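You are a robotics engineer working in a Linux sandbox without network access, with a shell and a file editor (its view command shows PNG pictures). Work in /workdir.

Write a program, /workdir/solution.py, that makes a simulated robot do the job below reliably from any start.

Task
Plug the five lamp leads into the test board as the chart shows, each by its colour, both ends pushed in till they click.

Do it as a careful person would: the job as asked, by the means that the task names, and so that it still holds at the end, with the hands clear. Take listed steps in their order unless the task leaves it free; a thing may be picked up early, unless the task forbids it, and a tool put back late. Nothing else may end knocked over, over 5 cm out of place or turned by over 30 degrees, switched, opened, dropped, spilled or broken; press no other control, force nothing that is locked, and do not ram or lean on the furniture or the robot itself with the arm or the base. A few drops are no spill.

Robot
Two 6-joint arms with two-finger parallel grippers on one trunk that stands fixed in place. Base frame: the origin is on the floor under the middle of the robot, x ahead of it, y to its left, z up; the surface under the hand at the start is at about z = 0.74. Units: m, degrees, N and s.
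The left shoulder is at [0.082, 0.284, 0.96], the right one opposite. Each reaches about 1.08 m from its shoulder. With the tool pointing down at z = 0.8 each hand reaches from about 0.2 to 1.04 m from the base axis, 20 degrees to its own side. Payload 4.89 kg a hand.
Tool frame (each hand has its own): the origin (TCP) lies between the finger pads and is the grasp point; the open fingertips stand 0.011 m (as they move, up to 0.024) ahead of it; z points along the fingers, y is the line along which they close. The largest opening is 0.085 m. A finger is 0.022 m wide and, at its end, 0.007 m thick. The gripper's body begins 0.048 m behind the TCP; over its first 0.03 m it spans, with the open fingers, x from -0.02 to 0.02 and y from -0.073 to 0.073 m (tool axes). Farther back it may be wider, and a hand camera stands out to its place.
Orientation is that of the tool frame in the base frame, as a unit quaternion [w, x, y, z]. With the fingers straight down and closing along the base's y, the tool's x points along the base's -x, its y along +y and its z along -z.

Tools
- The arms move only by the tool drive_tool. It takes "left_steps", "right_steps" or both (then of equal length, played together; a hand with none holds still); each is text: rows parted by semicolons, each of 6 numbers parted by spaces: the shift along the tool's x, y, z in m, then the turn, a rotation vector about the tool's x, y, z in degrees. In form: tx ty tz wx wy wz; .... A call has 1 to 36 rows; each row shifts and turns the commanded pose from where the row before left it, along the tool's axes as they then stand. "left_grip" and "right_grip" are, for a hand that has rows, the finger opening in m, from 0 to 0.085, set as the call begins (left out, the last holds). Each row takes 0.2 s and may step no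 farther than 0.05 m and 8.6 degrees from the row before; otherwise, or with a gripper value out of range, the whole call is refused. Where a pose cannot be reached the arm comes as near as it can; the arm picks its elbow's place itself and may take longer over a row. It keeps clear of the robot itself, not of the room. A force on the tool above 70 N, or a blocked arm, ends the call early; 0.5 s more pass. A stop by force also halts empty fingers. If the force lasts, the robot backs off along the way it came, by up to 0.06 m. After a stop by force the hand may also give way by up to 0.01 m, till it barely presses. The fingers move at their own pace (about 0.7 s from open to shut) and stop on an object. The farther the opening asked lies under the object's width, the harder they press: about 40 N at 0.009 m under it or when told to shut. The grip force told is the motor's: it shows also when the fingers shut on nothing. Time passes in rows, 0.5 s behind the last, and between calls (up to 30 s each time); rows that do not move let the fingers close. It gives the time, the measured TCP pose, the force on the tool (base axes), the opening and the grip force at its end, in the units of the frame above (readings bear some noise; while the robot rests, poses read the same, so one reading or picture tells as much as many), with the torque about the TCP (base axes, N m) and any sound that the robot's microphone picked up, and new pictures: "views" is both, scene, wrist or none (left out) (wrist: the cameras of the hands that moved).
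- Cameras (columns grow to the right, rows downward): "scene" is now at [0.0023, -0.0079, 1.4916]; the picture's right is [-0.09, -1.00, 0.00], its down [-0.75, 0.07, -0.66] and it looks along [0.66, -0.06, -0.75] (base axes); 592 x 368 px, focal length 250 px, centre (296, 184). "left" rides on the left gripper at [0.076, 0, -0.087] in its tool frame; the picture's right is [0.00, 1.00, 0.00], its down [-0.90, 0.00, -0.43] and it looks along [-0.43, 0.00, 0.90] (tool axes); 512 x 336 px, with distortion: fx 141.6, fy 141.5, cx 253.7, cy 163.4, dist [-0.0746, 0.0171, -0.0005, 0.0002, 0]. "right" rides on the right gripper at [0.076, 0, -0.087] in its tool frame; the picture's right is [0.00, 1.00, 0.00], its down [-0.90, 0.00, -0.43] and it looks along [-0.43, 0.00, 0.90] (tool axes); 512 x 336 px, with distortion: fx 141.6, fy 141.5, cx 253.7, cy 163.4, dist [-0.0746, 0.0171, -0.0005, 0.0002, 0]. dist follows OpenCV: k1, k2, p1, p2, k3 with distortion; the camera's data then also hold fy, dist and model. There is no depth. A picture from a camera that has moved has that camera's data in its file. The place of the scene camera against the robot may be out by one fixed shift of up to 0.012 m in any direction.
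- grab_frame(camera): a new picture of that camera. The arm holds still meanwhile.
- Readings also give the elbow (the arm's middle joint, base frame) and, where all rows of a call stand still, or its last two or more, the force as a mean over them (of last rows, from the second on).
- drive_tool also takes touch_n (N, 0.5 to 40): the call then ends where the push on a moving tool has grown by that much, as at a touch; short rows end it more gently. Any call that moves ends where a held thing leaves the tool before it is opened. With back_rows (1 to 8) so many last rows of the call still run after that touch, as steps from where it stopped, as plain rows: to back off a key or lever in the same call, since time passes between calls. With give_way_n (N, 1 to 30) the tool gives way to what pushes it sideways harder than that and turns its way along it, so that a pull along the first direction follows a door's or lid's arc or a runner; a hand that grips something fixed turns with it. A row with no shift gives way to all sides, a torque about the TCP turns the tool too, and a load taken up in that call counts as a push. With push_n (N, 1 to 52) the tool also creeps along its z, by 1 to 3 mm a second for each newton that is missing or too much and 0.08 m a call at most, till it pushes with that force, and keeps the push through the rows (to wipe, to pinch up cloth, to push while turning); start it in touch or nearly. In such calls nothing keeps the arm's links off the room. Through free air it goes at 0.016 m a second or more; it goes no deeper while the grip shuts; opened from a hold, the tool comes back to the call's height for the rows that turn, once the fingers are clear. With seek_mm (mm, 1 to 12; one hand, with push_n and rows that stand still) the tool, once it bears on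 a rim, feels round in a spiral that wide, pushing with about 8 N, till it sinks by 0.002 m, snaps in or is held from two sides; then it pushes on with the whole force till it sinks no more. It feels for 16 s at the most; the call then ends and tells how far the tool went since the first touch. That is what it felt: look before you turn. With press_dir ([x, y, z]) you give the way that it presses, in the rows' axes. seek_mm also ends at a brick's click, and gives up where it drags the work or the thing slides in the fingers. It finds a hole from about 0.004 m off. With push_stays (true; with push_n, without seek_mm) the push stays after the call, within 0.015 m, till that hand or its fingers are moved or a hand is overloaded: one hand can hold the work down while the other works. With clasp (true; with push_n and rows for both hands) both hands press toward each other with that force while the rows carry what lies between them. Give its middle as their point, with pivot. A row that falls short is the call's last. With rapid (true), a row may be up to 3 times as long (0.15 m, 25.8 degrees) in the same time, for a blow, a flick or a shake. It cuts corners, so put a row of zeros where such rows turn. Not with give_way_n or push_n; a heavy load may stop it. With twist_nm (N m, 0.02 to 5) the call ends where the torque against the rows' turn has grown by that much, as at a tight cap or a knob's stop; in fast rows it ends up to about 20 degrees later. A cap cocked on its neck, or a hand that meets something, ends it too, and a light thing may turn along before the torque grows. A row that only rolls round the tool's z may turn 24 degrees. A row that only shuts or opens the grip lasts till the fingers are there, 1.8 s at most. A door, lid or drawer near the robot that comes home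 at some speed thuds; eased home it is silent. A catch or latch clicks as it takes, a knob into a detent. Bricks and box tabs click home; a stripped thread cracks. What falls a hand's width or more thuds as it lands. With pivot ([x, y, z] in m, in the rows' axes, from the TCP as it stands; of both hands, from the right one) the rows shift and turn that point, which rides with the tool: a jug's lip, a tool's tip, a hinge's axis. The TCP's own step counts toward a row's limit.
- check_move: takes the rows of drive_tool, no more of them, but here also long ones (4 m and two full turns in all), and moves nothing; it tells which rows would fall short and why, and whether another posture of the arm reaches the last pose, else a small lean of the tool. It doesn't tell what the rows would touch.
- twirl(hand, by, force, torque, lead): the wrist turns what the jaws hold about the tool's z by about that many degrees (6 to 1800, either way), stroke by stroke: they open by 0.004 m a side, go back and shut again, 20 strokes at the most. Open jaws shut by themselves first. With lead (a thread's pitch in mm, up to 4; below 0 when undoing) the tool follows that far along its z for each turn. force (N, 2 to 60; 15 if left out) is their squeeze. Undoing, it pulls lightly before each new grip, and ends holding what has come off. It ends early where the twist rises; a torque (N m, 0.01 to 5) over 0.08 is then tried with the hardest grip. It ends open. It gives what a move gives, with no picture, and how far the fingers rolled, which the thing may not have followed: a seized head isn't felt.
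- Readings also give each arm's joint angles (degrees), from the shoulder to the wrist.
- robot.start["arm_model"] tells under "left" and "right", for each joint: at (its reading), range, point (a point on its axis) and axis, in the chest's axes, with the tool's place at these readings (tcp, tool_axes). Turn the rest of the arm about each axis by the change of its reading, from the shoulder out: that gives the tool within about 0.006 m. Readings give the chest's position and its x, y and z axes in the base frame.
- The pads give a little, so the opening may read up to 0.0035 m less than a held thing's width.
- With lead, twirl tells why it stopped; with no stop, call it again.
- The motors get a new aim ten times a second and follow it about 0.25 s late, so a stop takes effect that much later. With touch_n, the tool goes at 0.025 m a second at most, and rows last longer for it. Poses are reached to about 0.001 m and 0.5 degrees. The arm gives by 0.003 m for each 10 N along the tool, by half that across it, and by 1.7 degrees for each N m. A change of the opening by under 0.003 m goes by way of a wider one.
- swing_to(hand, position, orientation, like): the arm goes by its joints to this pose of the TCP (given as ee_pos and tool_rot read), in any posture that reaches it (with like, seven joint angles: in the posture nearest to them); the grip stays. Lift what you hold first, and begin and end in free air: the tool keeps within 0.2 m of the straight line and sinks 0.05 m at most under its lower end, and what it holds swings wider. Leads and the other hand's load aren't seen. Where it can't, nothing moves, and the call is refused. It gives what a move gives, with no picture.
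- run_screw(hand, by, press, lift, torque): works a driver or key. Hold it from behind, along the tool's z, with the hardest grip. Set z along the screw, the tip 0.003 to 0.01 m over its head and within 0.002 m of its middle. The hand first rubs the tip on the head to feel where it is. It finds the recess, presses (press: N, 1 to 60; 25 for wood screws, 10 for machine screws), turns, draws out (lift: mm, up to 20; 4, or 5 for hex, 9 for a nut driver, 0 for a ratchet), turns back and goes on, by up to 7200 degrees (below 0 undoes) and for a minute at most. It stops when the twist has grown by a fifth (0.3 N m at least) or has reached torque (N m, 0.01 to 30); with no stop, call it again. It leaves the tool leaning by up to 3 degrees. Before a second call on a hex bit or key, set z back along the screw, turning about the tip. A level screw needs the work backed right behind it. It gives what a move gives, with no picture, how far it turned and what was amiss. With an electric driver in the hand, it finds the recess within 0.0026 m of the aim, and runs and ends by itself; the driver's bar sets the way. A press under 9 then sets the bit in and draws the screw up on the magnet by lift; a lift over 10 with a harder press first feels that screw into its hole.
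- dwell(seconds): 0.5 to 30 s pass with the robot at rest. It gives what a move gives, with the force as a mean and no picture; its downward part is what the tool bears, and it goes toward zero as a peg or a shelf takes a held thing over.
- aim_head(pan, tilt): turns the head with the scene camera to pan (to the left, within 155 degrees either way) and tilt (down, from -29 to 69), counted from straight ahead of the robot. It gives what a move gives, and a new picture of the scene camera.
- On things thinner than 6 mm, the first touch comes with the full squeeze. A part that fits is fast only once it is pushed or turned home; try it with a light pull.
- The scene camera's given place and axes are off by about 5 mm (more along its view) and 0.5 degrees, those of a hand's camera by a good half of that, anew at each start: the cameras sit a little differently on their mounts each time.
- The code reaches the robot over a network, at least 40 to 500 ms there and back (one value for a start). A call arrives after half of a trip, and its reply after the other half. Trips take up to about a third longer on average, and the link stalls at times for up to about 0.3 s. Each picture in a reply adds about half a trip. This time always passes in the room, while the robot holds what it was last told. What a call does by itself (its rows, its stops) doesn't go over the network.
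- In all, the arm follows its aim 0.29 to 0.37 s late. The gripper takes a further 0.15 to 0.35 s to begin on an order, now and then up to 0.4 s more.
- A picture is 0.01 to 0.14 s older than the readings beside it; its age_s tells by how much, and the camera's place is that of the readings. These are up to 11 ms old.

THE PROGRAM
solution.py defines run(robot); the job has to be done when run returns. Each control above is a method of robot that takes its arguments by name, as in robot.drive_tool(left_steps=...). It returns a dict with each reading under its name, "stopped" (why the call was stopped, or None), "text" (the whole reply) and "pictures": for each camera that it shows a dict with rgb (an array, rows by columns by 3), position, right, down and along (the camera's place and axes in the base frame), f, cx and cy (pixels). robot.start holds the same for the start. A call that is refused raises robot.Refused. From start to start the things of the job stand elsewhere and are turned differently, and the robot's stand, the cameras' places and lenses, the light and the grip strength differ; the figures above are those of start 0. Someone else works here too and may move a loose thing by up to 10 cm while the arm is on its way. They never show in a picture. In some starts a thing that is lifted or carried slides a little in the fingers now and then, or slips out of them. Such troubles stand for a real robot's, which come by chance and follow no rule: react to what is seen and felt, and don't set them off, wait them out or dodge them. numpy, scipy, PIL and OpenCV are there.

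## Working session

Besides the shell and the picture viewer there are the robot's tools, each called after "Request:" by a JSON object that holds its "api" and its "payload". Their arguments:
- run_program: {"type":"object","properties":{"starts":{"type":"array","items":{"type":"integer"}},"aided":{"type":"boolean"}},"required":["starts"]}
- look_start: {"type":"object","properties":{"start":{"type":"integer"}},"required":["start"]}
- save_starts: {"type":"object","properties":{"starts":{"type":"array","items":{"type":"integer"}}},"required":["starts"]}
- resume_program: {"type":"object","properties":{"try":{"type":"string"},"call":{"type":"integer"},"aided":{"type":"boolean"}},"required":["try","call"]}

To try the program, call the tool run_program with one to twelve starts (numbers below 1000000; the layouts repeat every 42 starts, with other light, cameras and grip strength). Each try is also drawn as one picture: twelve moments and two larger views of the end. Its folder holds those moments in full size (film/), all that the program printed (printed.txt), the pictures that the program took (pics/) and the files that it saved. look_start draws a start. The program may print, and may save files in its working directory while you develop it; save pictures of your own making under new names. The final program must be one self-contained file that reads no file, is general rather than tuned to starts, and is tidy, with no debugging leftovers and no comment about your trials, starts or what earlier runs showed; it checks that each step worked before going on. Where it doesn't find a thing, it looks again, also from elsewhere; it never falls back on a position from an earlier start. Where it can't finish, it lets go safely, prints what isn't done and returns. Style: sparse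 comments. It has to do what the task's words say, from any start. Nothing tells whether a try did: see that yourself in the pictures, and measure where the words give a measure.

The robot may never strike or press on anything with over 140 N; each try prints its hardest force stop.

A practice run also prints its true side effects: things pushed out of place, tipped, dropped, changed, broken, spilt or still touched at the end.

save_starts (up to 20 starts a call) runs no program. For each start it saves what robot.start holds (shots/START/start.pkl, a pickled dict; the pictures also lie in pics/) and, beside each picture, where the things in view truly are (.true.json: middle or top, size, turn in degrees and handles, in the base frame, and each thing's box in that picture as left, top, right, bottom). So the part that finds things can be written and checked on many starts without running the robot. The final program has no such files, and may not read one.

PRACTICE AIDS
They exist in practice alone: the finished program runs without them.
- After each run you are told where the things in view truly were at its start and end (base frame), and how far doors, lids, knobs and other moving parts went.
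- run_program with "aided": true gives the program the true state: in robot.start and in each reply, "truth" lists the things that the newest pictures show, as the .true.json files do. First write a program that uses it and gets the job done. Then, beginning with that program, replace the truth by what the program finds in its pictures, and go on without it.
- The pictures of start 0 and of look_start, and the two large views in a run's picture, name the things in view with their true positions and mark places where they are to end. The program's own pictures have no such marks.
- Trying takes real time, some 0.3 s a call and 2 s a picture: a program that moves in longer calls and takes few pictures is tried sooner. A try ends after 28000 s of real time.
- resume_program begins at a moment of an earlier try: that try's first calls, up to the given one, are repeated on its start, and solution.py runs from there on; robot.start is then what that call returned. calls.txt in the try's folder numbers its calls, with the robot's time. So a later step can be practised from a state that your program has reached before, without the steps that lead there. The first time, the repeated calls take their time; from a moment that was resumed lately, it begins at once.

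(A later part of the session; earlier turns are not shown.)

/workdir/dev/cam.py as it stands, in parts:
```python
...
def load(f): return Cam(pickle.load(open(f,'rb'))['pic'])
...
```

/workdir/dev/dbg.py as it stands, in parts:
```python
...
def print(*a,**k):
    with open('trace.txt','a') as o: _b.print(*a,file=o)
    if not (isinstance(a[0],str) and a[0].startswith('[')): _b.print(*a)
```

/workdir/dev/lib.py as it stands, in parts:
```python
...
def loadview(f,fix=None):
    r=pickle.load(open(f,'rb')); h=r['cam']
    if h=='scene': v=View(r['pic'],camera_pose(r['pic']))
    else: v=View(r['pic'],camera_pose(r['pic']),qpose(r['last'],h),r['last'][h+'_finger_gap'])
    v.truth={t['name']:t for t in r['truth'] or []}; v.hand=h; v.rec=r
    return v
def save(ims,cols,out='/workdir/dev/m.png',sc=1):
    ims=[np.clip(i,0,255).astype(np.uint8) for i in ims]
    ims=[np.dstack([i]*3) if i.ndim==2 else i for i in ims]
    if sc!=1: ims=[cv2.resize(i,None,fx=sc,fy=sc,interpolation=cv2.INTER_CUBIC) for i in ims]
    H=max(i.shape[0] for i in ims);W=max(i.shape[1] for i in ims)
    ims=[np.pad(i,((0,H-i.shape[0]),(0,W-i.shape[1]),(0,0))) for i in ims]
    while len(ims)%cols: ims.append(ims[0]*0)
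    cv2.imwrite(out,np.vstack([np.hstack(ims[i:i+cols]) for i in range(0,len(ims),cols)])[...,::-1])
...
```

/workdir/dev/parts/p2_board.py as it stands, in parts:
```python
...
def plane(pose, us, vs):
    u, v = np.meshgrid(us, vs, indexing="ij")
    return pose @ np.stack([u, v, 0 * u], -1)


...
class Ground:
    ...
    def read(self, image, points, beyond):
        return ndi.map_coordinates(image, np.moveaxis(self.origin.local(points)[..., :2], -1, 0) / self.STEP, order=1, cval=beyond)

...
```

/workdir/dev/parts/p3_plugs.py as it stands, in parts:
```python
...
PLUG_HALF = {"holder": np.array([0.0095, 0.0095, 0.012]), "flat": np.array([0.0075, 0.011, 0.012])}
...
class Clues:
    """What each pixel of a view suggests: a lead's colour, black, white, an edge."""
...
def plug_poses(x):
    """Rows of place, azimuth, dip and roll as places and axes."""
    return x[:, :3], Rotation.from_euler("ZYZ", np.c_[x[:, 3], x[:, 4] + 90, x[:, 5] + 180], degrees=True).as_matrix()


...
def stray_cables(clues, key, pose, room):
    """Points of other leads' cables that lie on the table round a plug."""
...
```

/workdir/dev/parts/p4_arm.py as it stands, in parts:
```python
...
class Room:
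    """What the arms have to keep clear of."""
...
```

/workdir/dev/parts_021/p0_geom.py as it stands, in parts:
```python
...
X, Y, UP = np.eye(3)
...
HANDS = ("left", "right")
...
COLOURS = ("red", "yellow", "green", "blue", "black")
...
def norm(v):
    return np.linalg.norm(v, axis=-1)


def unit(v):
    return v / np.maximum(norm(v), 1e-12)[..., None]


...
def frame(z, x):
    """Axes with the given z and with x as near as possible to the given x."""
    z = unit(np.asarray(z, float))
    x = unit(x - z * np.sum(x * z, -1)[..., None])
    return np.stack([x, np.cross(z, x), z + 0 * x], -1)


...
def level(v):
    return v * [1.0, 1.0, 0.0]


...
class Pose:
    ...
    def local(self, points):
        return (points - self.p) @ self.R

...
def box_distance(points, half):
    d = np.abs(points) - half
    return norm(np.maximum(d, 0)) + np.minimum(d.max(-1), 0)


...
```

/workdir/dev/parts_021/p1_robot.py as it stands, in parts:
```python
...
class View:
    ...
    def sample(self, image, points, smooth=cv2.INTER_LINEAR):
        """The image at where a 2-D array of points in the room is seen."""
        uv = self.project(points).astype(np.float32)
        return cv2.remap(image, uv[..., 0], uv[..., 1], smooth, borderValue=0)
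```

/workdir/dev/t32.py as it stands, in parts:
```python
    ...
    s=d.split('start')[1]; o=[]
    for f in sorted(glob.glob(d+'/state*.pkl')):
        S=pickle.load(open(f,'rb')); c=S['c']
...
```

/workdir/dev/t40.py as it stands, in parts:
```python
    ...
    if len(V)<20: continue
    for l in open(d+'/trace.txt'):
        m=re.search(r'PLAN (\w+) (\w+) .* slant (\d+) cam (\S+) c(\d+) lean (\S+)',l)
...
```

View /workdir/dev/m.png

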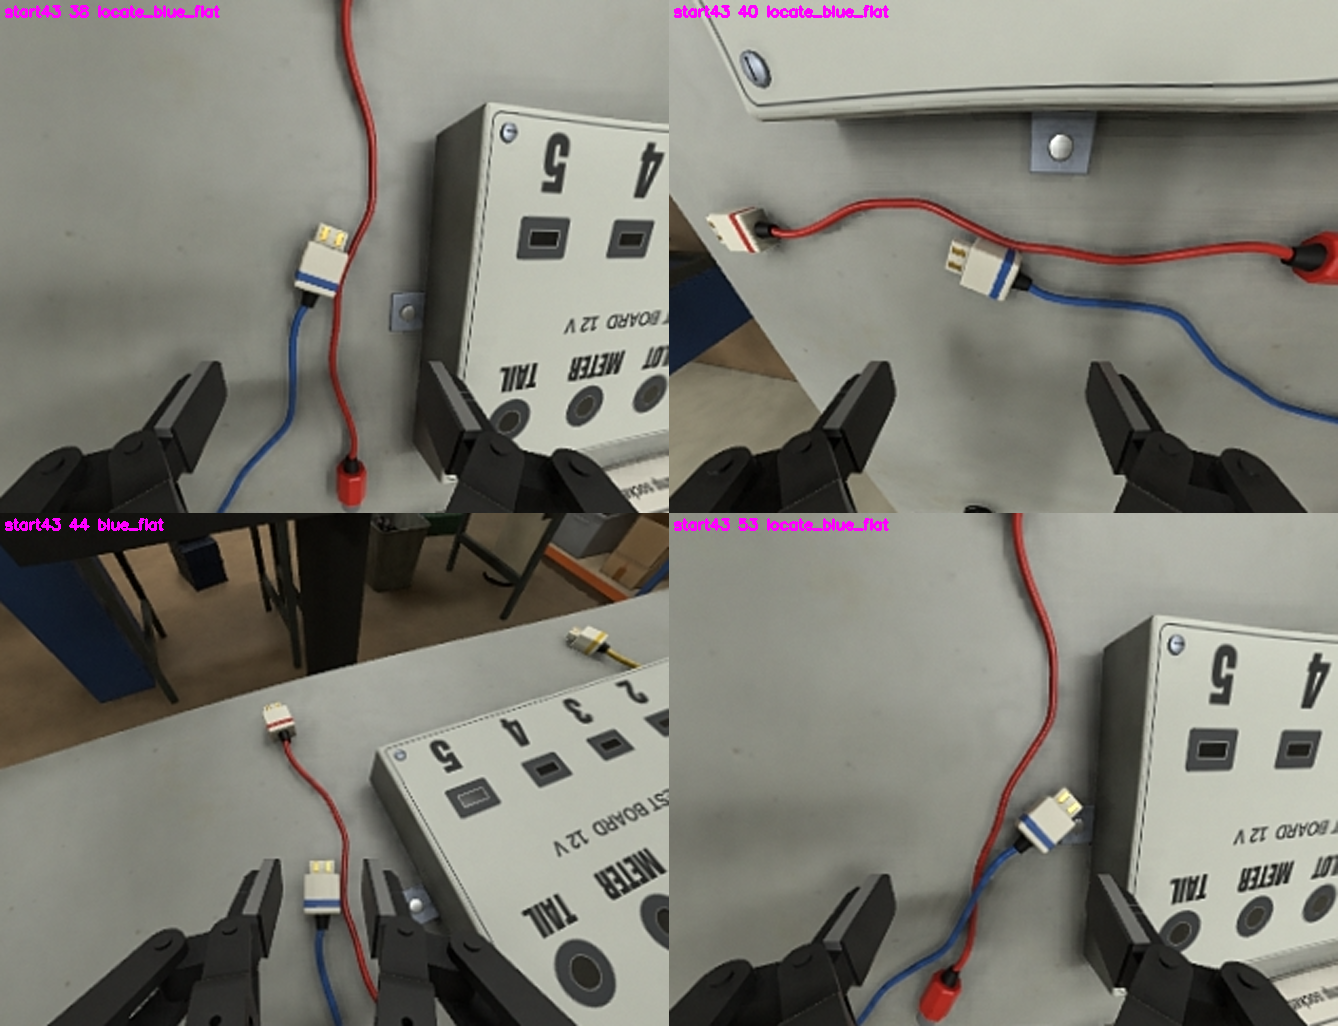

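```bash
cd /workdir/dev; cat lib.py; head -5 ../runs/022_start43/fits.txt; cat > t41.py <<'E'
from lib import *
import re
def plans(d):
    """yield (n,key,pose,clues,room,line) for each plan of a run"""
    V={int(f.split('/')[-1][1:4]):f for f in glob.glob(d+'/v*.pkl')}
    S=sorted(glob.glob(d+'/state*.pkl'))
    if not S: return
    S=pickle.load(open(S[0],'rb'))
    room=Room(); room.board=Pose(*S['board']); room.table=S['table']
    fits=[l for l in open(d+'/fits.txt')]
    L=open(d+'/trace.txt').read().split('\n')
    for i,l in enumerate(L):
        m=re.match(r'\[(\d+) .*PLAN (\w+) (\w+) at \[(.*?)\] \[(.*?)\]',l)
        if not m: continue
        n=int(m.group(1)); key=m.group(2),m.group(3)
        at=np.array(m.group(4).split(),float)
        best=None
        for f in fits:
            q=re.match(r"(\d+) (\S*) \('(\w+)', '(\w+)'\) n\d+ \[(.*?)\] \[(.*?)\] \[(.*?)\]",f)
            if q and (q.group(3),q.group(4))==key and int(q.group(1))<=n and norm(np.array(q.group(5).split(),float)-at)<0.001: best=q
        if best is None: continue
        row=np.r_[room.board.p+np.array(best.group(5).split(),float),np.array(best.group(6).split(),float)]
        p,R=plug_poses(row[None]); k=len(best.group(7).split())
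        ns=sorted(v for v in V if v<=int(best.group(1)))[-k:]
        views=[]
        for v in ns:
            w=loadview(V[v])
            if w.hand=='scene': continue
            w.pose=w.tool@Pose(*S['mounts'][HANDS.index(w.hand)]); views.append(w)
        after=[]
        for x in L[i+1:]:
            if 'PLAN' in x: break
            after.append(x)
        yield n,key,Pose(p[0],R[0]),views,room,l,after
E
```

```text
import glob,pickle,sys,os,time
for _f in sorted(glob.glob('/workdir/dev/parts/p*.py')): exec(compile(open(_f).read(),_f,'exec'))
def shot(s): return pickle.load(open(f'/workdir/shots/{s}/start.pkl','rb'))
def qpose(l,h):
    q=l[h+'_tool_rot']; return Pose(l[h+'_ee_pos'],Rotation.from_quat([*q[1:],q[0]]).as_matrix())
def loadview(f,fix=None):
    r=pickle.load(open(f,'rb')); h=r['cam']
    if h=='scene': v=View(r['pic'],camera_pose(r['pic']))
    else: v=View(r['pic'],camera_pose(r['pic']),qpose(r['last'],h),r['last'][h+'_finger_gap'])
    v.truth={t['name']:t for t in r['truth'] or []}; v.hand=h; v.rec=r
    return v
def save(ims,cols,out='/workdir/dev/m.png',sc=1):
    ims=[np.clip(i,0,255).astype(np.uint8) for i in ims]
    ims=[np.dstack([i]*3) if i.ndim==2 else i for i in ims]
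    if sc!=1: ims=[cv2.resize(i,None,fx=sc,fy=sc,interpolation=cv2.INTER_CUBIC) for i in ims]
    H=max(i.shape[0] for i in ims);W=max(i.shape[1] for i in ims)
    ims=[np.pad(i,((0,H-i.shape[0]),(0,W-i.shape[1]),(0,0))) for i in ims]
    while len(ims)%cols: ims.append(ims[0]*0)
    cv2.imwrite(out,np.vstack([np.hstack(ims[i:i+cols]) for i in range(0,len(ims),cols)])[...,::-1])
def runviews(d,tag=None,fix=None):
    out=[]
    for f in sorted(glob.glob(f'/workdir/runs/{d}/v*.pkl')):
        if tag is None or pickle.load(open(f,'rb'))['tag'].startswith(tag):
            v=loadview(f,fix); v.tag=v.rec['tag']; v.file=f; out.append(v)
    return out
27 survey ('red', 'flat') n1 [-0.0898  0.2933 -0.0315] [-149.    7.   -0.] [0.25]
27 survey ('yellow', 'flat') n63 [-0.1727  0.1446 -0.0326] [-158.    1.   -0.] [0.61]
27 survey ('yellow', 'holder') n4 [-0.1403  0.1542 -0.0303] [7. 2. 0.] [0.16]
27 survey ('yellow', 'holder') n2 [ 0.0544  0.2452 -0.0252] [178.  27.   0.] [0.12]
27 survey ('yellow', 'holder') n1 [ 0.0755  0.2493 -0.0238] [147.  31.   0.] [0.17]
```

```bash
cd /workdir/dev; cat > t42.py <<'E'
from t41 import *
def stray2(clues,key,pose,room):
    steps=np.arange(-0.04,0.0401,0.001)
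    points=plane(Pose([*pose.p[:2],room.table+0.002],np.eye(3)),steps,steps)
    shown=[]
    for c in clues:
        lines=pose.local(points+np.arange(0,0.04,0.002)[:,None,None,None]*unit(c.view.pose.p-points))
        shown.append((box_distance(lines+0.003*UP,PLUG_HALF[key[1]]+[0,0,0.003]).min(0)>0.0015)&(c.view.sample(c.view.free,points)>0.9))
    shown=np.array(shown); out={}
    for colour in COLOURS:
        paint=np.array([c.view.sample(c.paint[colour],points) for c in clues])
        out[colour]=points[(np.where(shown,paint,1).min(0)>(0.8 if colour=='black' else 0.5))&shown.any(0)]
    return out
def zone(pts,pose,key):
    q=pose.local(pts); side=np.abs(q[:,:2]@(pose.R.T@unit(np.cross(UP,pose.R[:,2])))[:2])
    return int(((side>0.009)&(side<0.027)&(q[:,2]>-0.016)&(q[:,2]<0.004)).sum())
if __name__=='__main__':
    R=[]
    for d in sorted(sum([glob.glob(f'/workdir/runs/{a}_*') for a in sys.argv[1:]],[])):
        for n,key,pose,views,room,l,after in plans(d):
            clues=[Clues(v) for v in views]
            old=zone(stray_cables(clues,key,pose,room),pose,key)
            S=stray2(clues,key,pose,room); new={c:zone(p,pose,key) for c,p in S.items()}
            crop=None
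            if old or sum(new.values()):
                st=np.arange(-0.04,0.04,0.0005); P=plane(Pose([*pose.p[:2],room.table+0.002],frame(UP,level(pose.R[:,2]))),-st,-st)
                crop=[v.sample(v.rgb,P,cv2.INTER_CUBIC).clip(0,255).astype(np.uint8) for v in views[-2:]]
            R.append((d.split('/')[-1],n,key,old,{c:k for c,k in new.items() if k},l,after,crop))
    pickle.dump(R,open('strays.pk','wb'))
    print(len(R),sum(r[3]>0 for r in R),sum(bool(r[4]) for r in R))
E
time python t42.py 019 020 021 022; python - <<'E'
import pickle,re
R=pickle.load(open('/workdir/dev/strays.pk','rb'))
k=0
for r in R:
    if r[7]:
        print(k,r[0],r[1],*r[2],r[3],r[4],re.search(r'slant \d+ cam \S+ c\d+',r[5]).group(0),'MOVE'*('MOVE' in r[5]),[re.sub(r'\[.*?\] ','',x)[:50] for x in r[6] if ' gap ' in x or 'Setback' in x]); k+=1
E
```

```text
495 71 285
0 019_start10 117 black holder 0 {'black': 42} slant 45 cam 1 c0  ['gap 0.019 0.019']
1 019_start10 165 green holder 17 {'yellow': 165, 'black': 10} slant 35 cam 1 c0  ['gap 0.019 0.019']
2 019_start10 261 red holder 34 {'black': 210} slant 40 cam 1 c0  ['gap 0.021 0.019']
3 019_start11 67 blue holder 0 {'black': 1} slant 40 cam 1 c0  ['gap 0.019 0.019']
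4 019_start11 117 black holder 0 {'black': 1} slant 45 cam 1 c0  ['gap 0.02 0.019']
5 019_start11 165 green holder 23 {'yellow': 141, 'black': 25} slant 40 cam 1 c0  ['gap 0.019 0.019']
6 019_start11 263 red holder 0 {'black': 21} slant 40 cam 1 c0  ['gap 0.021 0.019']
7 019_start12 98 blue holder 0 {'black': 1} slant 40 cam 1 c0  ['gap 0.02 0.019', 'Setback: the blue holder plug is held askew.']
8 019_start12 191 yellow flat 0 {'black': 5} slant 35 cam 1 c0  ['gap 0.022 0.022']
9 019_start12 215 yellow holder 0 {'yellow': 18, 'black': 16} slant 35 cam 1 c0  ['gap 0.021 0.019']
10 019_start12 239 red flat 0 {'black': 32} slant 45 cam 1 c0  ['gap 0.022 0.022']
11 019_start12 263 red holder 17 {'black': 145} slant 50 cam -1 c7  ['gap 0.02 0.019']
12 019_start12 313 black holder 0 {'black': 8} slant 40 cam 1 c0  ['gap 0.02 0.019']
13 019_start12 335 blue holder 0 {'black': 21} slant 45 cam 1 c0  ['gap 0.019 0.019']
14 019_start13 43 blue flat 0 {'black': 20} slant 35 cam 1 c0  ['gap 0.022 0.022']
15 019_start13 67 blue holder 0 {'red': 68, 'black': 20} slant 35 cam 1 c0  ['gap 0.02 0.019']
16 019_start13 117 black holder 0 {'black': 40} slant 45 cam 1 c0  ['gap 0.019 0.019']
17 019_start13 168 green holder 5 {'yellow': 80, 'black': 22} slant 35 cam 1 c0  ['gap 0.021 0.019']
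18 019_start13 216 yellow holder 0 {'black': 26} slant 35 cam 1 c0  ['gap 0.019 0.019']
19 019_start13 240 red flat 0 {'black': 28} slant 35 cam 1 c0  ['gap 0.022 0.022']
20 019_start13 264 red holder 26 {'black': 135} slant 40 cam 1 c0  ['gap 0.02 0.019']
21 019_start18 73 green holder 0 {'black': 9} slant 35 cam 1 c0  ['gap 0.019 0.019']
22 019_start18 122 yellow holder 16 {'black': 108} slant 40 cam 1 c0  ['gap 0.02 0.019']
23 019_start18 149 red flat 0 {'black': 35} slant 35 cam 1 c0  ['gap 0.022 0.022']
24 019_start18 173 red holder 30 {'black': 165} slant 35 cam 1 c0  ['gap 0.021 0.019']
25 019_start18 222 blue holder 0 {'black': 23} slant 35 cam 1 c0  ['gap 0.019 0.019']
26 019_start18 272 black holder 0 {'black': 33} slant 40 cam 1 c0  ['gap 0.019 0.019']
27 019_start2 69 blue holder 0 {'red': 45} slant 35 cam 1 c0  ['gap 0.02 0.019']
28 019_start2 125 green holder 0 {'black': 12} slant 35 cam 1 c0  ['gap 0.02 0.019']
29 019_start2 150 black flat 0 {'black': 17} slant 35 cam 1 c0  ['gap 0.022 0.022']
30 019_start2 227 yellow holder 0 {'black': 38} slant 40 cam 1 c0  ['gap 0.019 0.019']
31 019_start2 251 red flat 0 {'black': 22} slant 35 cam 1 c0  ['gap 0.022 0.022']
32 019_start2 275 red holder 37 {'black': 246} slant 40 cam 1 c0  ['gap 0.021 0.019']
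33 019_start29 58 red flat 22 {'blue': 80, 'black': 16} slant 75 cam 1 c6 MOVE ['gap 0.022 0.022']
34 019_start29 105 blue holder 0 {'black': 18} slant 35 cam 1 c0  ['gap 0.019 0.019']
35 019_start29 137 green flat 18 {'black': 74} slant 35 cam 1 c0  ['gap 0.022 0.022']
36 019_start29 161 green holder 0 {'black': 13} slant 35 cam 1 c0  ['gap 0.021 0.019']
37 019_start29 211 black holder 0 {'black': 22} slant 35 cam 1 c0  ['gap 0.02 0.019']
38 019_start29 239 yellow holder 0 {'black': 1} slant 75 cam 1 c0 MOVE ['gap 0.02 0.019']
39 019_start29 289 yellow holder 0 {'black': 25} slant 35 cam 1 c0  ['gap 0.021 0.019']
40 019_start29 339 red holder 0 {'black': 4} slant 40 cam 1 c0  ['gap 0.02 0.019']
41 019_start41 58 blue flat 0 {'black': 5} slant 55 cam 1 c0  ['gap 0.022 0.022']
42 019_start41 82 blue holder 3 {'red': 172, 'black': 19} slant 35 cam 1 c0  ['gap 0.019 0.019']
43 019_start41 118 green flat 0 {'black': 7} slant 35 cam 1 c0  ['gap 0.022 0.022']
44 019_start41 142 green holder 1 {'black': 50} slant 35 cam 1 c0  ['gap 0.019 0.019']
45 019_start41 192 yellow holder 0 {'black': 16} slant 35 cam 1 c0  ['gap 0.02 0.019']
46 019_start41 242 black holder 0 {'black': 33} slant 35 cam 1 c0  ['gap 0.021 0.019']
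47 019_start41 266 red flat 0 {'black': 2} slant 35 cam 1 c0  ['gap 0.022 0.022']
48 019_start41 290 red holder 21 {'black': 179} slant 40 cam 1 c0  ['gap 0.021 0.019']
49 019_start5 67 blue holder 0 {'blue': 39, 'black': 1} slant 35 cam 1 c0  ['Setback: the blue holder plug is not where it was.']
50 019_start5 131 green holder 0 {'yellow': 5, 'black': 6} slant 35 cam 1 c0  ['gap 0.021 0.019']
51 019_start5 185 black holder 0 {'black': 76} slant 55 cam 1 c0  ['gap 0.019 0.019']
52 019_start5 236 yellow holder 0 {'black': 16} slant 40 cam 1 c0  ['gap 0.02 0.019']
53 019_start5 260 red flat 0 {'black': 1} slant 35 cam 1 c0  ['gap 0.022 0.022']
54 019_start5 286 red holder 4 {'black': 19} slant 35 cam 1 c0  ['gap 0.021 0.019']
55 019_start6 65 blue holder 0 {'black': 30} slant 35 cam 1 c0  ['gap 0.019 0.019']
56 019_start6 89 black flat 13 {'green': 46} slant 35 cam 1 c6  ['gap 0.022 0.022']
57 019_start6 115 black holder 1 {'red': 2, 'black': 27} slant 40 cam 1 c0  ['gap 0.02 0.019']
58 019_start6 211 yellow holder 0 {'black': 36} slant 35 cam 1 c0  ['gap 0.019 0.019']
59 019_start6 313 red holder 6 {'black': 66} slant 35 cam -1 c7  ['gap 0.019 0.019']
60 019_start7 66 blue holder 0 {'black': 23} slant 40 cam 1 c0  ['gap 0.019 0.019']
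61 019_start7 116 black holder 0 {'black': 28} slant 45 cam 1 c0  ['gap 0.019 0.019']
62 019_start7 164 green holder 0 {'black': 20} slant 35 cam 1 c0  ['gap 0.021 0.019']
63 019_start7 212 yellow holder 0 {'black': 20} slant 35 cam 1 c0  ['gap 0.019 0.019']
64 019_start7 260 red holder 56 {'black': 331} slant 50 cam -1 c7  ['gap 0.02 0.019']
65 020_start15 65 blue holder 3 {'black': 45} slant 35 cam 1 c6  ['Setback: the blue holder plug is not where it was.']
66 020_start15 73 blue holder 2 {'red': 1, 'black': 25} slant 35 cam -1 c17  ['gap 0.02 0.019']
67 020_start15 123 black holder 0 {'black': 32} slant 40 cam 1 c0  ['Setback: the black holder plug is not where it was']
68 020_start15 131 black holder 0 {'yellow': 11, 'black': 51} slant 35 cam 1 c6  ['gap 0.02 0.019']
69 020_start15 179 green holder 18 {'yellow': 199, 'black': 19} slant 35 cam 1 c0  ['gap 0.022 0.019']
70 020_start15 227 yellow holder 0 {'black': 11} slant 35 cam 1 c0  ['gap 0.019 0.019']
71 020_start15 275 red holder 53 {'black': 328} slant 35 cam -1 c7  ['gap 0.021 0.019']
72 020_start17 72 blue holder 0 {'black': 16} slant 35 cam 1 c0  ['gap 0.019 0.019']
73 020_start17 122 black holder 0 {'black': 45} slant 40 cam 1 c0  ['gap 0.019 0.019']
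74 020_start17 170 green holder 0 {'black': 32} slant 40 cam 1 c0  ['gap 0.019 0.019']
75 020_start17 220 yellow holder 0 {'black': 27} slant 35 cam 1 c0  ['gap 0.019 0.019']
76 020_start17 270 red holder 0 {'black': 14} slant 40 cam 1 c0  ['gap 0.02 0.019']
77 020_start21 65 blue holder 0 {'black': 18} slant 35 cam 1 c0  ['gap 0.02 0.019']
78 020_start21 115 black holder 0 {'black': 40} slant 35 cam 1 c0  ['gap 0.019 0.019']
79 020_start21 163 green holder 0 {'black': 17} slant 40 cam 1 c0  ['gap 0.019 0.019']
80 020_start21 210 yellow flat 0 {'black': 1} slant 35 cam 1 c0  ['gap 0.022 0.022']
81 020_start21 258 red flat 0 {'black': 50} slant 35 cam 1 c0  ['gap 0.022 0.022']
82 020_start21 284 red holder 0 {'black': 1} slant 40 cam 1 c0  ['gap 0.021 0.019']
83 020_start23 66 blue holder 0 {'red': 22} slant 35 cam 1 c0  ['Setback: the blue holder plug is not where it was.']
84 020_start23 74 blue holder 11 {'red': 96, 'black': 4} slant 40 cam 1 c0  ['gap 0.021 0.019']
85 020_start23 130 green holder 34 {'yellow': 191, 'black': 63} slant 35 cam 1 c0  ['gap 0.019 0.019']
86 020_start23 178 yellow holder 0 {'black': 25} slant 35 cam 1 c0  ['gap 0.019 0.019']
87 020_start23 228 black holder 0 {'black': 33} slant 40 cam 1 c0  ['gap 0.019 0.019']
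88 020_start23 252 red flat 0 {'black': 15} slant 35 cam 1 c0  ['gap 0.022 0.022']
89 020_start23 278 red holder 0 {'black': 14} slant 40 cam 1 c0  ['gap 0.02 0.019']
90 020_start24 43 blue flat 0 {'black': 39} slant 40 cam 1 c0  ['gap 0.022 0.022']
91 020_start24 67 blue holder 6 {'red': 84, 'black': 19} slant 35 cam 1 c0  ['gap 0.019 0.019']
92 020_start24 91 black flat 0 {'black': 7} slant 35 cam 1 c0  ['gap 0.022 0.022']
93 020_start24 117 black holder 0 {'black': 28} slant 35 cam 1 c0  ['Setback: the black holder plug is not where it was']
94 020_start24 173 green holder 0 {'black': 26} slant 35 cam 1 c0  ['gap 0.02 0.019']
95 020_start24 197 yellow flat 0 {'black': 15} slant 55 cam 1 c14  ['gap 0.023 0.022']
96 020_start24 221 yellow holder 0 {'black': 31} slant 35 cam 1 c0  ['gap 0.021 0.019']
97 020_start24 245 red flat 0 {'black': 13} slant 35 cam 1 c0  ['gap 0.022 0.022']
98 020_start24 271 red holder 0 {'black': 5} slant 40 cam 1 c0  ['gap 0.02 0.019']
99 020_start25 75 blue holder 0 {'black': 35} slant 35 cam 1 c0  ['gap 0.019 0.019']
100 020_start25 125 black holder 0 {'black': 58} slant 55 cam 1 c0  ['gap 0.019 0.019']
101 020_start25 184 green holder 0 {'black': 24} slant 35 cam 1 c0  ['gap 0.02 0.019']
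102 020_start25 232 yellow holder 0 {'black': 25} slant 40 cam 1 c0  ['gap 0.019 0.019']
103 020_start25 280 red holder 53 {'black': 331} slant 40 cam 1 c0  ['gap 0.02 0.019']
104 020_start26 42 blue flat 0 {'black': 18} slant 35 cam 1 c0  ['gap 0.022 0.022']
105 020_start26 66 blue holder 1 {'red': 48, 'black': 20} slant 35 cam 1 c0  ['gap 0.019 0.019']
106 020_start26 120 black holder 0 {'black': 45} slant 40 cam 1 c0  ['gap 0.019 0.019']
107 020_start26 168 green holder 0 {'yellow': 127, 'black': 30} slant 35 cam 1 c0  ['gap 0.019 0.019']
108 020_start26 216 yellow holder 0 {'black': 26} slant 35 cam 1 c0  ['gap 0.019 0.019']
109 020_start26 240 red flat 0 {'black': 36} slant 35 cam 1 c0  ['gap 0.022 0.022']
110 020_start26 266 red holder 0 {'black': 15} slant 40 cam 1 c0  ['gap 0.021 0.019']
111 020_start27 43 blue flat 0 {'black': 31} slant 35 cam 1 c0  ['gap 0.022 0.022']
112 020_start27 67 blue holder 12 {'red': 154, 'black': 20} slant 35 cam 1 c0  ['gap 0.02 0.019']
113 020_start27 99 green flat 9 {'black': 70} slant 35 cam 1 c0  ['gap 0.022 0.022']
114 020_start27 123 green holder 9 {'yellow': 105, 'black': 52} slant 35 cam 1 c0  ['gap 0.02 0.019']
115 020_start27 173 black holder 0 {'red': 1, 'black': 29} slant 35 cam 1 c0  ['gap 0.019 0.019']
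116 020_start27 224 yellow holder 0 {'black': 7} slant 40 cam 1 c0  ['gap 0.02 0.019']
117 020_start27 248 red flat 0 {'black': 3} slant 35 cam 1 c0  ['gap 0.022 0.022']
118 020_start27 274 red holder 0 {'black': 5} slant 45 cam 1 c0  ['gap 0.02 0.019']
119 020_start28 66 blue holder 5 {'red': 24, 'black': 9} slant 35 cam 1 c0  ['gap 0.02 0.019']
120 020_start28 115 black holder 0 {'black': 21} slant 35 cam 1 c0  ['gap 0.02 0.019']
121 020_start28 163 green holder 12 {'yellow': 175, 'black': 11} slant 35 cam 1 c0  ['gap 0.02 0.019']
122 020_start28 211 yellow holder 0 {'black': 8} slant 35 cam 1 c0  ['gap 0.019 0.019']
123 020_start28 259 red holder 35 {'red': 24, 'black': 229} slant 35 cam -1 c7  ['Setback: the red holder plug is not where it was.']
124 020_start30 67 blue holder 0 {'black': 43} slant 40 cam 1 c0  ['gap 0.019 0.019']
125 020_start30 117 black holder 0 {'black': 13} slant 40 cam 1 c0  ['gap 0.02 0.019']
126 020_start30 165 green holder 0 {'black': 27} slant 35 cam 1 c6  ['gap 0.02 0.019']
127 020_start30 213 yellow holder 0 {'black': 21} slant 35 cam 1 c0  ['gap 0.019 0.019']
128 020_start30 237 red flat 0 {'black': 50} slant 35 cam 1 c0  ['gap 0.022 0.022']
129 020_start30 263 red holder 0 {'black': 10} slant 40 cam 1 c0  ['gap 0.02 0.019']
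130 020_start31 65 blue holder 16 {'red': 148, 'black': 12} slant 35 cam 1 c0  ['gap 0.019 0.019']
131 020_start31 115 black holder 0 {'black': 49} slant 40 cam 1 c0  ['gap 0.019 0.019']
132 020_start31 163 green holder 24 {'yellow': 187, 'black': 50} slant 40 cam 1 c0  ['gap 0.019 0.019']
133 020_start31 235 red flat 0 {'black': 23} slant 35 cam 1 c0  ['gap 0.022 0.022']
134 020_start31 261 red holder 0 {'black': 8} slant 35 cam 1 c0  ['gap 0.02 0.019']
135 020_start33 66 blue holder 0 {'black': 4} slant 35 cam 1 c0  ['gap 0.02 0.019']
136 020_start33 90 black flat 0 {'black': 15} slant 35 cam 1 c0  ['gap 0.022 0.022']
137 020_start33 116 black holder 0 {'black': 26} slant 45 cam 1 c0  ['gap 0.019 0.019']
138 020_start33 164 green holder 18 {'yellow': 90, 'black': 2} slant 40 cam 1 c0  ['gap 0.019 0.019']
139 020_start33 188 yellow flat 0 {'black': 19} slant 40 cam 1 c0  ['gap 0.022 0.022']
140 020_start33 212 yellow holder 0 {'black': 14} slant 40 cam 1 c0  ['gap 0.02 0.019']
141 020_start33 236 red flat 0 {'black': 30} slant 35 cam 1 c0  ['gap 0.022 0.022']
142 021_start0 41 blue flat 0 {'black': 33} slant 45 cam 1 c0  ['gap 0.022 0.022']
143 021_start0 65 blue holder 0 {'black': 32} slant 35 cam 1 c0  ['gap 0.019 0.019']
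144 021_start0 89 black flat 0 {'black': 1} slant 35 cam 1 c0  ['gap 0.022 0.022']
145 021_start0 115 black holder 0 {'black': 24} slant 35 cam 1 c0  ['gap 0.02 0.019']
146 021_start0 163 green holder 0 {'black': 30} slant 35 cam 1 c0  ['gap 0.02 0.019']
147 021_start0 211 yellow holder 0 {'black': 18} slant 35 cam 1 c0  ['gap 0.019 0.019']
148 021_start0 235 red flat 0 {'black': 36} slant 35 cam 1 c0  ['gap 0.022 0.022']
149 021_start16 67 blue holder 13 {'red': 93, 'black': 53} slant 40 cam 1 c0  ['gap 0.02 0.019']
150 021_start16 117 black holder 0 {'black': 36} slant 55 cam 1 c0  ['gap 0.019 0.019']
151 021_start16 172 green holder 0 {'black': 24} slant 35 cam 1 c0  ['gap 0.021 0.019']
152 021_start16 220 yellow holder 0 {'black': 26} slant 35 cam 1 c0  ['gap 0.019 0.019']
153 021_start16 268 red holder 27 {'red': 23, 'black': 174} slant 35 cam -1 c7  ['gap 0.021 0.019']
154 021_start20 65 blue holder 4 {'red': 103, 'black': 24} slant 40 cam 1 c0  ['gap 0.021 0.019']
155 021_start20 115 black holder 0 {'black': 50} slant 40 cam 1 c0  ['gap 0.019 0.019']
156 021_start20 163 green holder 6 {'yellow': 101, 'black': 25} slant 35 cam 1 c0  ['gap 0.021 0.019']
157 021_start20 211 yellow holder 0 {'black': 29} slant 40 cam 1 c0  ['gap 0.02 0.019']
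158 021_start20 266 red holder 40 {'black': 252} slant 30 cam -1 c7  ['gap 0.021 0.019']
159 021_start3 43 blue flat 0 {'black': 23} slant 35 cam 1 c0  ['gap 0.022 0.022']
160 021_start3 67 blue holder 0 {'black': 31} slant 35 cam 1 c0  ['gap 0.019 0.019']
161 021_start3 124 black holder 0 {'black': 41} slant 45 cam 1 c0  ['gap 0.019 0.019']
162 021_start3 174 green holder 17 {'yellow': 78, 'black': 22} slant 35 cam 1 c0  ['gap 0.021 0.019']
163 021_start3 198 yellow flat 0 {'black': 6} slant 55 cam 1 c4  ['gap 0.022 0.022']
164 021_start3 236 yellow holder 0 {'black': 21} slant 35 cam 1 c0  ['gap 0.021 0.019']
165 021_start3 260 red flat 0 {'black': 4} slant 35 cam 1 c0  ['gap 0.022 0.022']
166 021_start3 286 red holder 0 {'black': 7} slant 40 cam 1 c0  ['gap 0.02 0.019']
167 021_start32 67 blue holder 0 {'black': 64} slant 40 cam 1 c0  ['gap 0.019 0.019']
168 021_start32 175 green holder 0 {'black': 1} slant 40 cam 1 c0  ['gap 0.019 0.019']
169 021_start32 223 yellow holder 0 {'black': 16} slant 40 cam 1 c0  ['gap 0.02 0.019']
170 021_start34 70 blue holder 0 {'black': 34} slant 35 cam 1 c0  ['gap 0.019 0.019']
171 021_start34 120 black holder 0 {'black': 49} slant 40 cam 1 c0  ['gap 0.02 0.019']
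172 021_start34 168 green holder 7 {'yellow': 116, 'black': 18} slant 35 cam 1 c0  ['gap 0.019 0.019']
173 021_start34 216 yellow holder 0 {'black': 10} slant 40 cam 1 c0  ['gap 0.019 0.019']
174 021_start34 240 red flat 0 {'black': 10} slant 35 cam 1 c0  ['gap 0.022 0.022']
175 021_start34 264 red holder 57 {'black': 335} slant 40 cam 1 c0  ['gap 0.021 0.019']
176 021_start35 65 blue holder 18 {'red': 161, 'black': 13} slant 35 cam 1 c0  ['gap 0.019 0.019']
177 021_start35 124 black holder 0 {'black': 26} slant 40 cam 1 c0  ['gap 0.019 0.019']
178 021_start35 196 yellow flat 0 {'black': 3} slant 50 cam 1 c0  ['gap 0.022 0.022']
179 021_start35 220 yellow holder 0 {'black': 30} slant 35 cam 1 c0  ['gap 0.021 0.019']
180 021_start35 282 red holder 3 {'black': 33} slant 40 cam -1 c7  ['gap 0.02 0.019']
181 021_start36 72 blue holder 0 {'black': 28} slant 35 cam 1 c0  ['gap 0.019 0.019']
182 021_start36 122 black holder 0 {'black': 46} slant 45 cam 1 c0  ['gap 0.019 0.019']
183 021_start36 170 green holder 0 {'yellow': 130, 'black': 13} slant 35 cam 1 c0  ['gap 0.019 0.019']
184 021_start36 218 yellow holder 0 {'black': 14} slant 45 cam 1 c0  ['gap 0.019 0.019']
185 021_start36 249 red flat 0 {'black': 47} slant 35 cam 1 c0  ['gap 0.022 0.022']
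186 021_start36 273 red holder 55 {'black': 318} slant 35 cam -1 c7  ['gap 0.021 0.019']
187 021_start37 42 blue flat 0 {'black': 19} slant 45 cam 1 c0  ['gap 0.023 0.022']
188 021_start37 66 blue holder 2 {'black': 39} slant 40 cam 1 c0  ['gap 0.02 0.019']
189 021_start37 116 black holder 0 {'black': 40} slant 55 cam 1 c0  ['gap 0.021 0.019']
190 021_start37 168 green holder 21 {'yellow': 100, 'black': 18} slant 35 cam 1 c0  ['gap 0.02 0.019']
191 021_start37 215 yellow flat 0 {'black': 2} slant 35 cam 1 c0  ['gap 0.022 0.022']
192 021_start37 239 yellow holder 0 {'black': 1} slant 35 cam 1 c0  ['gap 0.019 0.019']
193 021_start38 66 blue holder 0 {'black': 24} slant 35 cam 1 c0  ['gap 0.019 0.019']
194 021_start38 90 black flat 0 {'black': 5} slant 55 cam 1 c10  ['gap 0.023 0.022']
195 021_start38 120 black holder 0 {'black': 29} slant 35 cam 1 c0  ['gap 0.019 0.019']
196 021_start38 168 green holder 0 {'black': 14} slant 75 cam 1 c6 MOVE ['gap 0.02 0.019']
197 021_start38 235 yellow holder 0 {'black': 23} slant 35 cam 1 c0  ['gap 0.019 0.019']
198 021_start38 259 red flat 0 {'black': 2} slant 35 cam 1 c0  ['gap 0.022 0.022']
199 021_start38 285 red holder 0 {'black': 22} slant 40 cam 1 c0  ['gap 0.021 0.019']
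200 021_start4 41 blue flat 0 {'black': 16} slant 40 cam 1 c0  ['gap 0.022 0.022']
201 021_start4 65 blue holder 0 {'red': 77, 'black': 19} slant 35 cam 1 c0  ['gap 0.021 0.019']
202 021_start4 115 black holder 0 {'black': 30} slant 45 cam 1 c0  ['gap 0.019 0.019']
203 021_start4 163 green holder 0 {'black': 10} slant 35 cam 1 c0  ['gap 0.019 0.019']
204 021_start4 211 yellow holder 0 {'black': 17} slant 35 cam 1 c0  ['gap 0.019 0.019']
205 021_start4 259 red holder 51 {'black': 331} slant 40 cam 1 c0  ['gap 0.02 0.019']
206 021_start8 66 blue holder 0 {'black': 12} slant 35 cam 1 c0  ['gap 0.019 0.019']
207 021_start8 116 black holder 0 {'black': 24} slant 40 cam 1 c0  ['gap 0.019 0.019']
208 021_start8 164 green holder 0 {'black': 1} slant 35 cam 1 c0  ['gap 0.019 0.019']
209 021_start8 212 yellow holder 0 {'black': 28} slant 40 cam 1 c0  ['gap 0.02 0.019']
210 021_start8 262 red holder 0 {'black': 3} slant 45 cam 1 c0  ['gap 0.02 0.019']
211 022_start43 42 blue flat 16 {'red': 89} slant 40 cam 1 c0  ['Setback: the right arm was stopped: stopped in row']
212 022_start43 57 blue flat 17 {'red': 80, 'black': 18} slant 35 cam 1 c4  ['gap 0.023 0.022']
213 022_start43 81 blue holder 0 {'black': 34} slant 35 cam 1 c0  ['gap 0.019 0.019']
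214 022_start43 113 green flat 0 {'black': 15} slant 35 cam 1 c0  ['gap 0.022 0.022']
215 022_start43 137 green holder 0 {'black': 18} slant 40 cam 1 c0  ['gap 0.019 0.019']
216 022_start43 187 black holder 0 {'black': 55} slant 45 cam 1 c0  ['gap 0.019 0.019']
217 022_start43 211 yellow flat 0 {'black': 3} slant 55 cam 1 c0  ['gap 0.022 0.022']
218 022_start43 235 yellow holder 0 {'black': 9} slant 35 cam 1 c0  ['gap 0.021 0.019']
219 022_start43 285 red holder 0 {'black': 22} slant 40 cam 1 c0  ['gap 0.021 0.019']
220 022_start44 65 blue holder 1 {'red': 6, 'blue': 73} slant 40 cam 1 c0  ['gap 0.02 0.019']
221 022_start44 107 green flat 1 {} slant 35 cam 1 c0  ['gap 0.022 0.022']
222 022_start44 131 green holder 0 {'black': 13} slant 35 cam 1 c0  ['gap 0.02 0.019']
223 022_start44 236 yellow holder 0 {'black': 7} slant 35 cam 1 c0  ['gap 0.019 0.019']
224 022_start44 260 red flat 0 {'black': 38} slant 35 cam 1 c0  ['gap 0.022 0.022']
225 022_start44 284 red holder 53 {'black': 316} slant 40 cam 1 c0  ['gap 0.02 0.019']
226 022_start51 42 blue flat 0 {'black': 23} slant 35 cam 1 c0  ['gap 0.022 0.022']
227 022_start51 66 blue holder 0 {'black': 27} slant 35 cam 1 c0  ['gap 0.02 0.019']
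228 022_start51 116 black holder 0 {'black': 42} slant 40 cam 1 c0  ['gap 0.019 0.019']
229 022_start51 164 green holder 3 {'black': 102} slant 40 cam 1 c0  ['gap 0.019 0.019']
230 022_start51 244 red flat 0 {'black': 29} slant 35 cam 1 c0  ['gap 0.022 0.022']
231 022_start51 270 red holder 0 {'black': 13} slant 40 cam 1 c0  ['gap 0.02 0.019']
232 022_start55 43 blue flat 0 {'black': 19} slant 35 cam 1 c0  ['gap 0.022 0.022']
233 022_start55 67 blue holder 4 {'black': 60} slant 40 cam 1 c0  ['gap 0.019 0.019']
234 022_start55 131 black holder 0 {'black': 32} slant 40 cam 1 c0  ['gap 0.019 0.019']
235 022_start55 179 green holder 2 {'yellow': 111, 'black': 18} slant 35 cam 1 c0  ['gap 0.02 0.019']
236 022_start55 227 yellow holder 0 {'black': 14} slant 35 cam 1 c0  ['gap 0.019 0.019']
237 022_start56 42 blue flat 0 {'black': 16} slant 55 cam 1 c0  ['gap 0.022 0.022']
238 022_start56 66 blue holder 0 {'black': 37} slant 35 cam 1 c0  ['gap 0.019 0.019']
239 022_start56 164 green holder 0 {'black': 19} slant 35 cam 1 c0  ['gap 0.02 0.019']
240 022_start56 212 yellow holder 0 {'black': 26} slant 35 cam 1 c0  ['gap 0.021 0.019']
241 022_start56 236 red flat 0 {'black': 2} slant 55 cam 1 c10  ['gap 0.024 0.022']
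242 022_start56 262 red holder 0 {'black': 14} slant 40 cam 1 c0  ['gap 0.019 0.019']
243 022_start57 82 blue holder 3 {'red': 139, 'black': 77} slant 45 cam 1 c0  ['gap 0.02 0.019']
244 022_start57 132 black holder 0 {'black': 23} slant 45 cam 1 c0  ['gap 0.019 0.019']
245 022_start57 180 green holder 17 {'yellow': 194, 'black': 22} slant 35 cam 1 c0  ['gap 0.019 0.019']
246 022_start57 228 yellow holder 0 {'black': 2} slant 35 cam 1 c0  ['gap 0.019 0.019']
247 022_start57 278 red holder 0 {'black': 5} slant 45 cam 1 c0  ['gap 0.019 0.019']
248 022_start61 65 blue holder 0 {'black': 6} slant 35 cam 1 c0  ['gap 0.021 0.019']
249 022_start61 89 black flat 0 {'black': 1} slant 35 cam 1 c0  ['gap 0.022 0.022']
250 022_start61 115 black holder 0 {'black': 33} slant 40 cam 1 c0  ['gap 0.019 0.019']
251 022_start61 163 green holder 0 {'black': 19} slant 40 cam 1 c0  ['gap 0.019 0.019']
252 022_start61 211 yellow holder 0 {'black': 27} slant 35 cam 1 c0  ['gap 0.02 0.019']
253 022_start61 235 red flat 0 {'black': 44} slant 35 cam 1 c0  ['gap 0.022 0.022']
254 022_start61 261 red holder 0 {'black': 29} slant 45 cam 1 c0  ['gap 0.021 0.019']
255 022_start64 70 blue holder 0 {'black': 16} slant 35 cam 1 c0  ['gap 0.02 0.019']
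256 022_start64 120 black holder 0 {'black': 18} slant 40 cam 1 c0  ['gap 0.019 0.019']
257 022_start64 168 green holder 24 {'yellow': 189, 'black': 49} slant 35 cam 1 c0  ['gap 0.02 0.019']
258 022_start64 216 yellow holder 0 {'black': 9} slant 35 cam 1 c0  ['gap 0.019 0.019']
259 022_start64 240 red flat 0 {'black': 38} slant 35 cam 1 c0  ['gap 0.022 0.022']
260 022_start64 266 red holder 0 {'black': 8} slant 40 cam 1 c0  ['gap 0.02 0.019']
261 022_start69 67 blue holder 14 {'red': 92, 'black': 22} slant 35 cam 1 c0  ['gap 0.019 0.019']
262 022_start69 99 green flat 5 {'black': 59} slant 35 cam 1 c0  ['gap 0.022 0.022']
263 022_start69 123 green holder 26 {'yellow': 105} slant 35 cam 1 c6  ['gap 0.019 0.019']
264 022_start69 173 black holder 0 {'black': 33} slant 45 cam 1 c0  ['gap 0.019 0.019']
265 022_start69 221 yellow holder 0 {'black': 7} slant 35 cam 1 c0  ['gap 0.019 0.019']
266 022_start69 245 red flat 0 {'black': 5} slant 35 cam 1 c0  ['gap 0.022 0.022']
267 022_start69 269 red holder 6 {'black': 34} slant 40 cam 1 c0  ['gap 0.019 0.019']
268 022_start71 58 red flat 21 {'blue': 77, 'black': 16} slant 75 cam 1 c6 MOVE ['gap 0.022 0.022']
269 022_start71 81 blue flat 0 {'black': 2} slant 35 cam 1 c0  ['gap 0.022 0.022']
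270 022_start71 105 blue holder 0 {'black': 20} slant 35 cam 1 c0  ['gap 0.02 0.019']
271 022_start71 137 green flat 18 {'black': 77} slant 35 cam 1 c6  ['gap 0.022 0.022']
272 022_start71 161 green holder 0 {'black': 4} slant 35 cam 1 c0  ['gap 0.021 0.019']
273 022_start71 211 black holder 0 {'black': 26} slant 40 cam 1 c0  ['gap 0.021 0.019']
274 022_start71 337 red holder 49 {'black': 284} slant 40 cam 1 c0  ['gap 0.02 0.019']
275 022_start81 69 blue holder 0 {'blue': 14} slant 35 cam 1 c0  ['gap 0.02 0.019']
276 022_start81 119 black holder 0 {'black': 38} slant 35 cam 1 c0  ['gap 0.02 0.019']
277 022_start81 167 green holder 21 {'yellow': 73, 'black': 1} slant 45 cam 1 c6  ['gap 0.02 0.019']
278 022_start81 215 yellow holder 0 {'black': 26} slant 35 cam 1 c0  ['gap 0.02 0.019']
279 022_start81 239 red flat 0 {'black': 32} slant 35 cam 1 c0  ['gap 0.022 0.022']
280 022_start82 70 blue holder 0 {'black': 39} slant 40 cam 1 c0  ['gap 0.02 0.019']
281 022_start82 152 black holder 0 {'black': 29} slant 40 cam 1 c0  ['gap 0.021 0.019']
282 022_start82 200 green holder 23 {'yellow': 96, 'black': 8} slant 35 cam 1 c0  ['gap 0.02 0.019']
283 022_start82 248 yellow holder 0 {'black': 19} slant 35 cam 1 c0  ['gap 0.02 0.019']
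284 022_start82 272 red flat 0 {'black': 59} slant 35 cam 1 c0  ['gap 0.022 0.022']
285 022_start82 298 red holder 0 {'black': 5} slant 40 cam 1 c0  ['gap 0.02 0.019']
real	2m12.975s
user	1m58.475s
sys	0m13.008s
```

```bash
cd /workdir/dev; python - <<'E'
from lib import *
R=[r for r in pickle.load(open('/workdir/dev/strays.pk','rb')) if r[7]]
sel=[1,2,5,9,15,17,22,27,33,35,42,49,51,56,64,69,84,85,107,112,113,130,149,167,176,183,211,212,220,229,243,262,263,271,277,284]
ims=[]
for k in sel:
    im=np.hstack(R[k][7]).copy(); cv2.putText(im,f'{k} {R[k][2][0]} {R[k][2][1]}',(2,12),0,0.45,(255,0,255),1); ims.append(np.pad(im,((1,1),(3,3),(0,0))))
save(ims,4)
E
```

```text
(no output)
```

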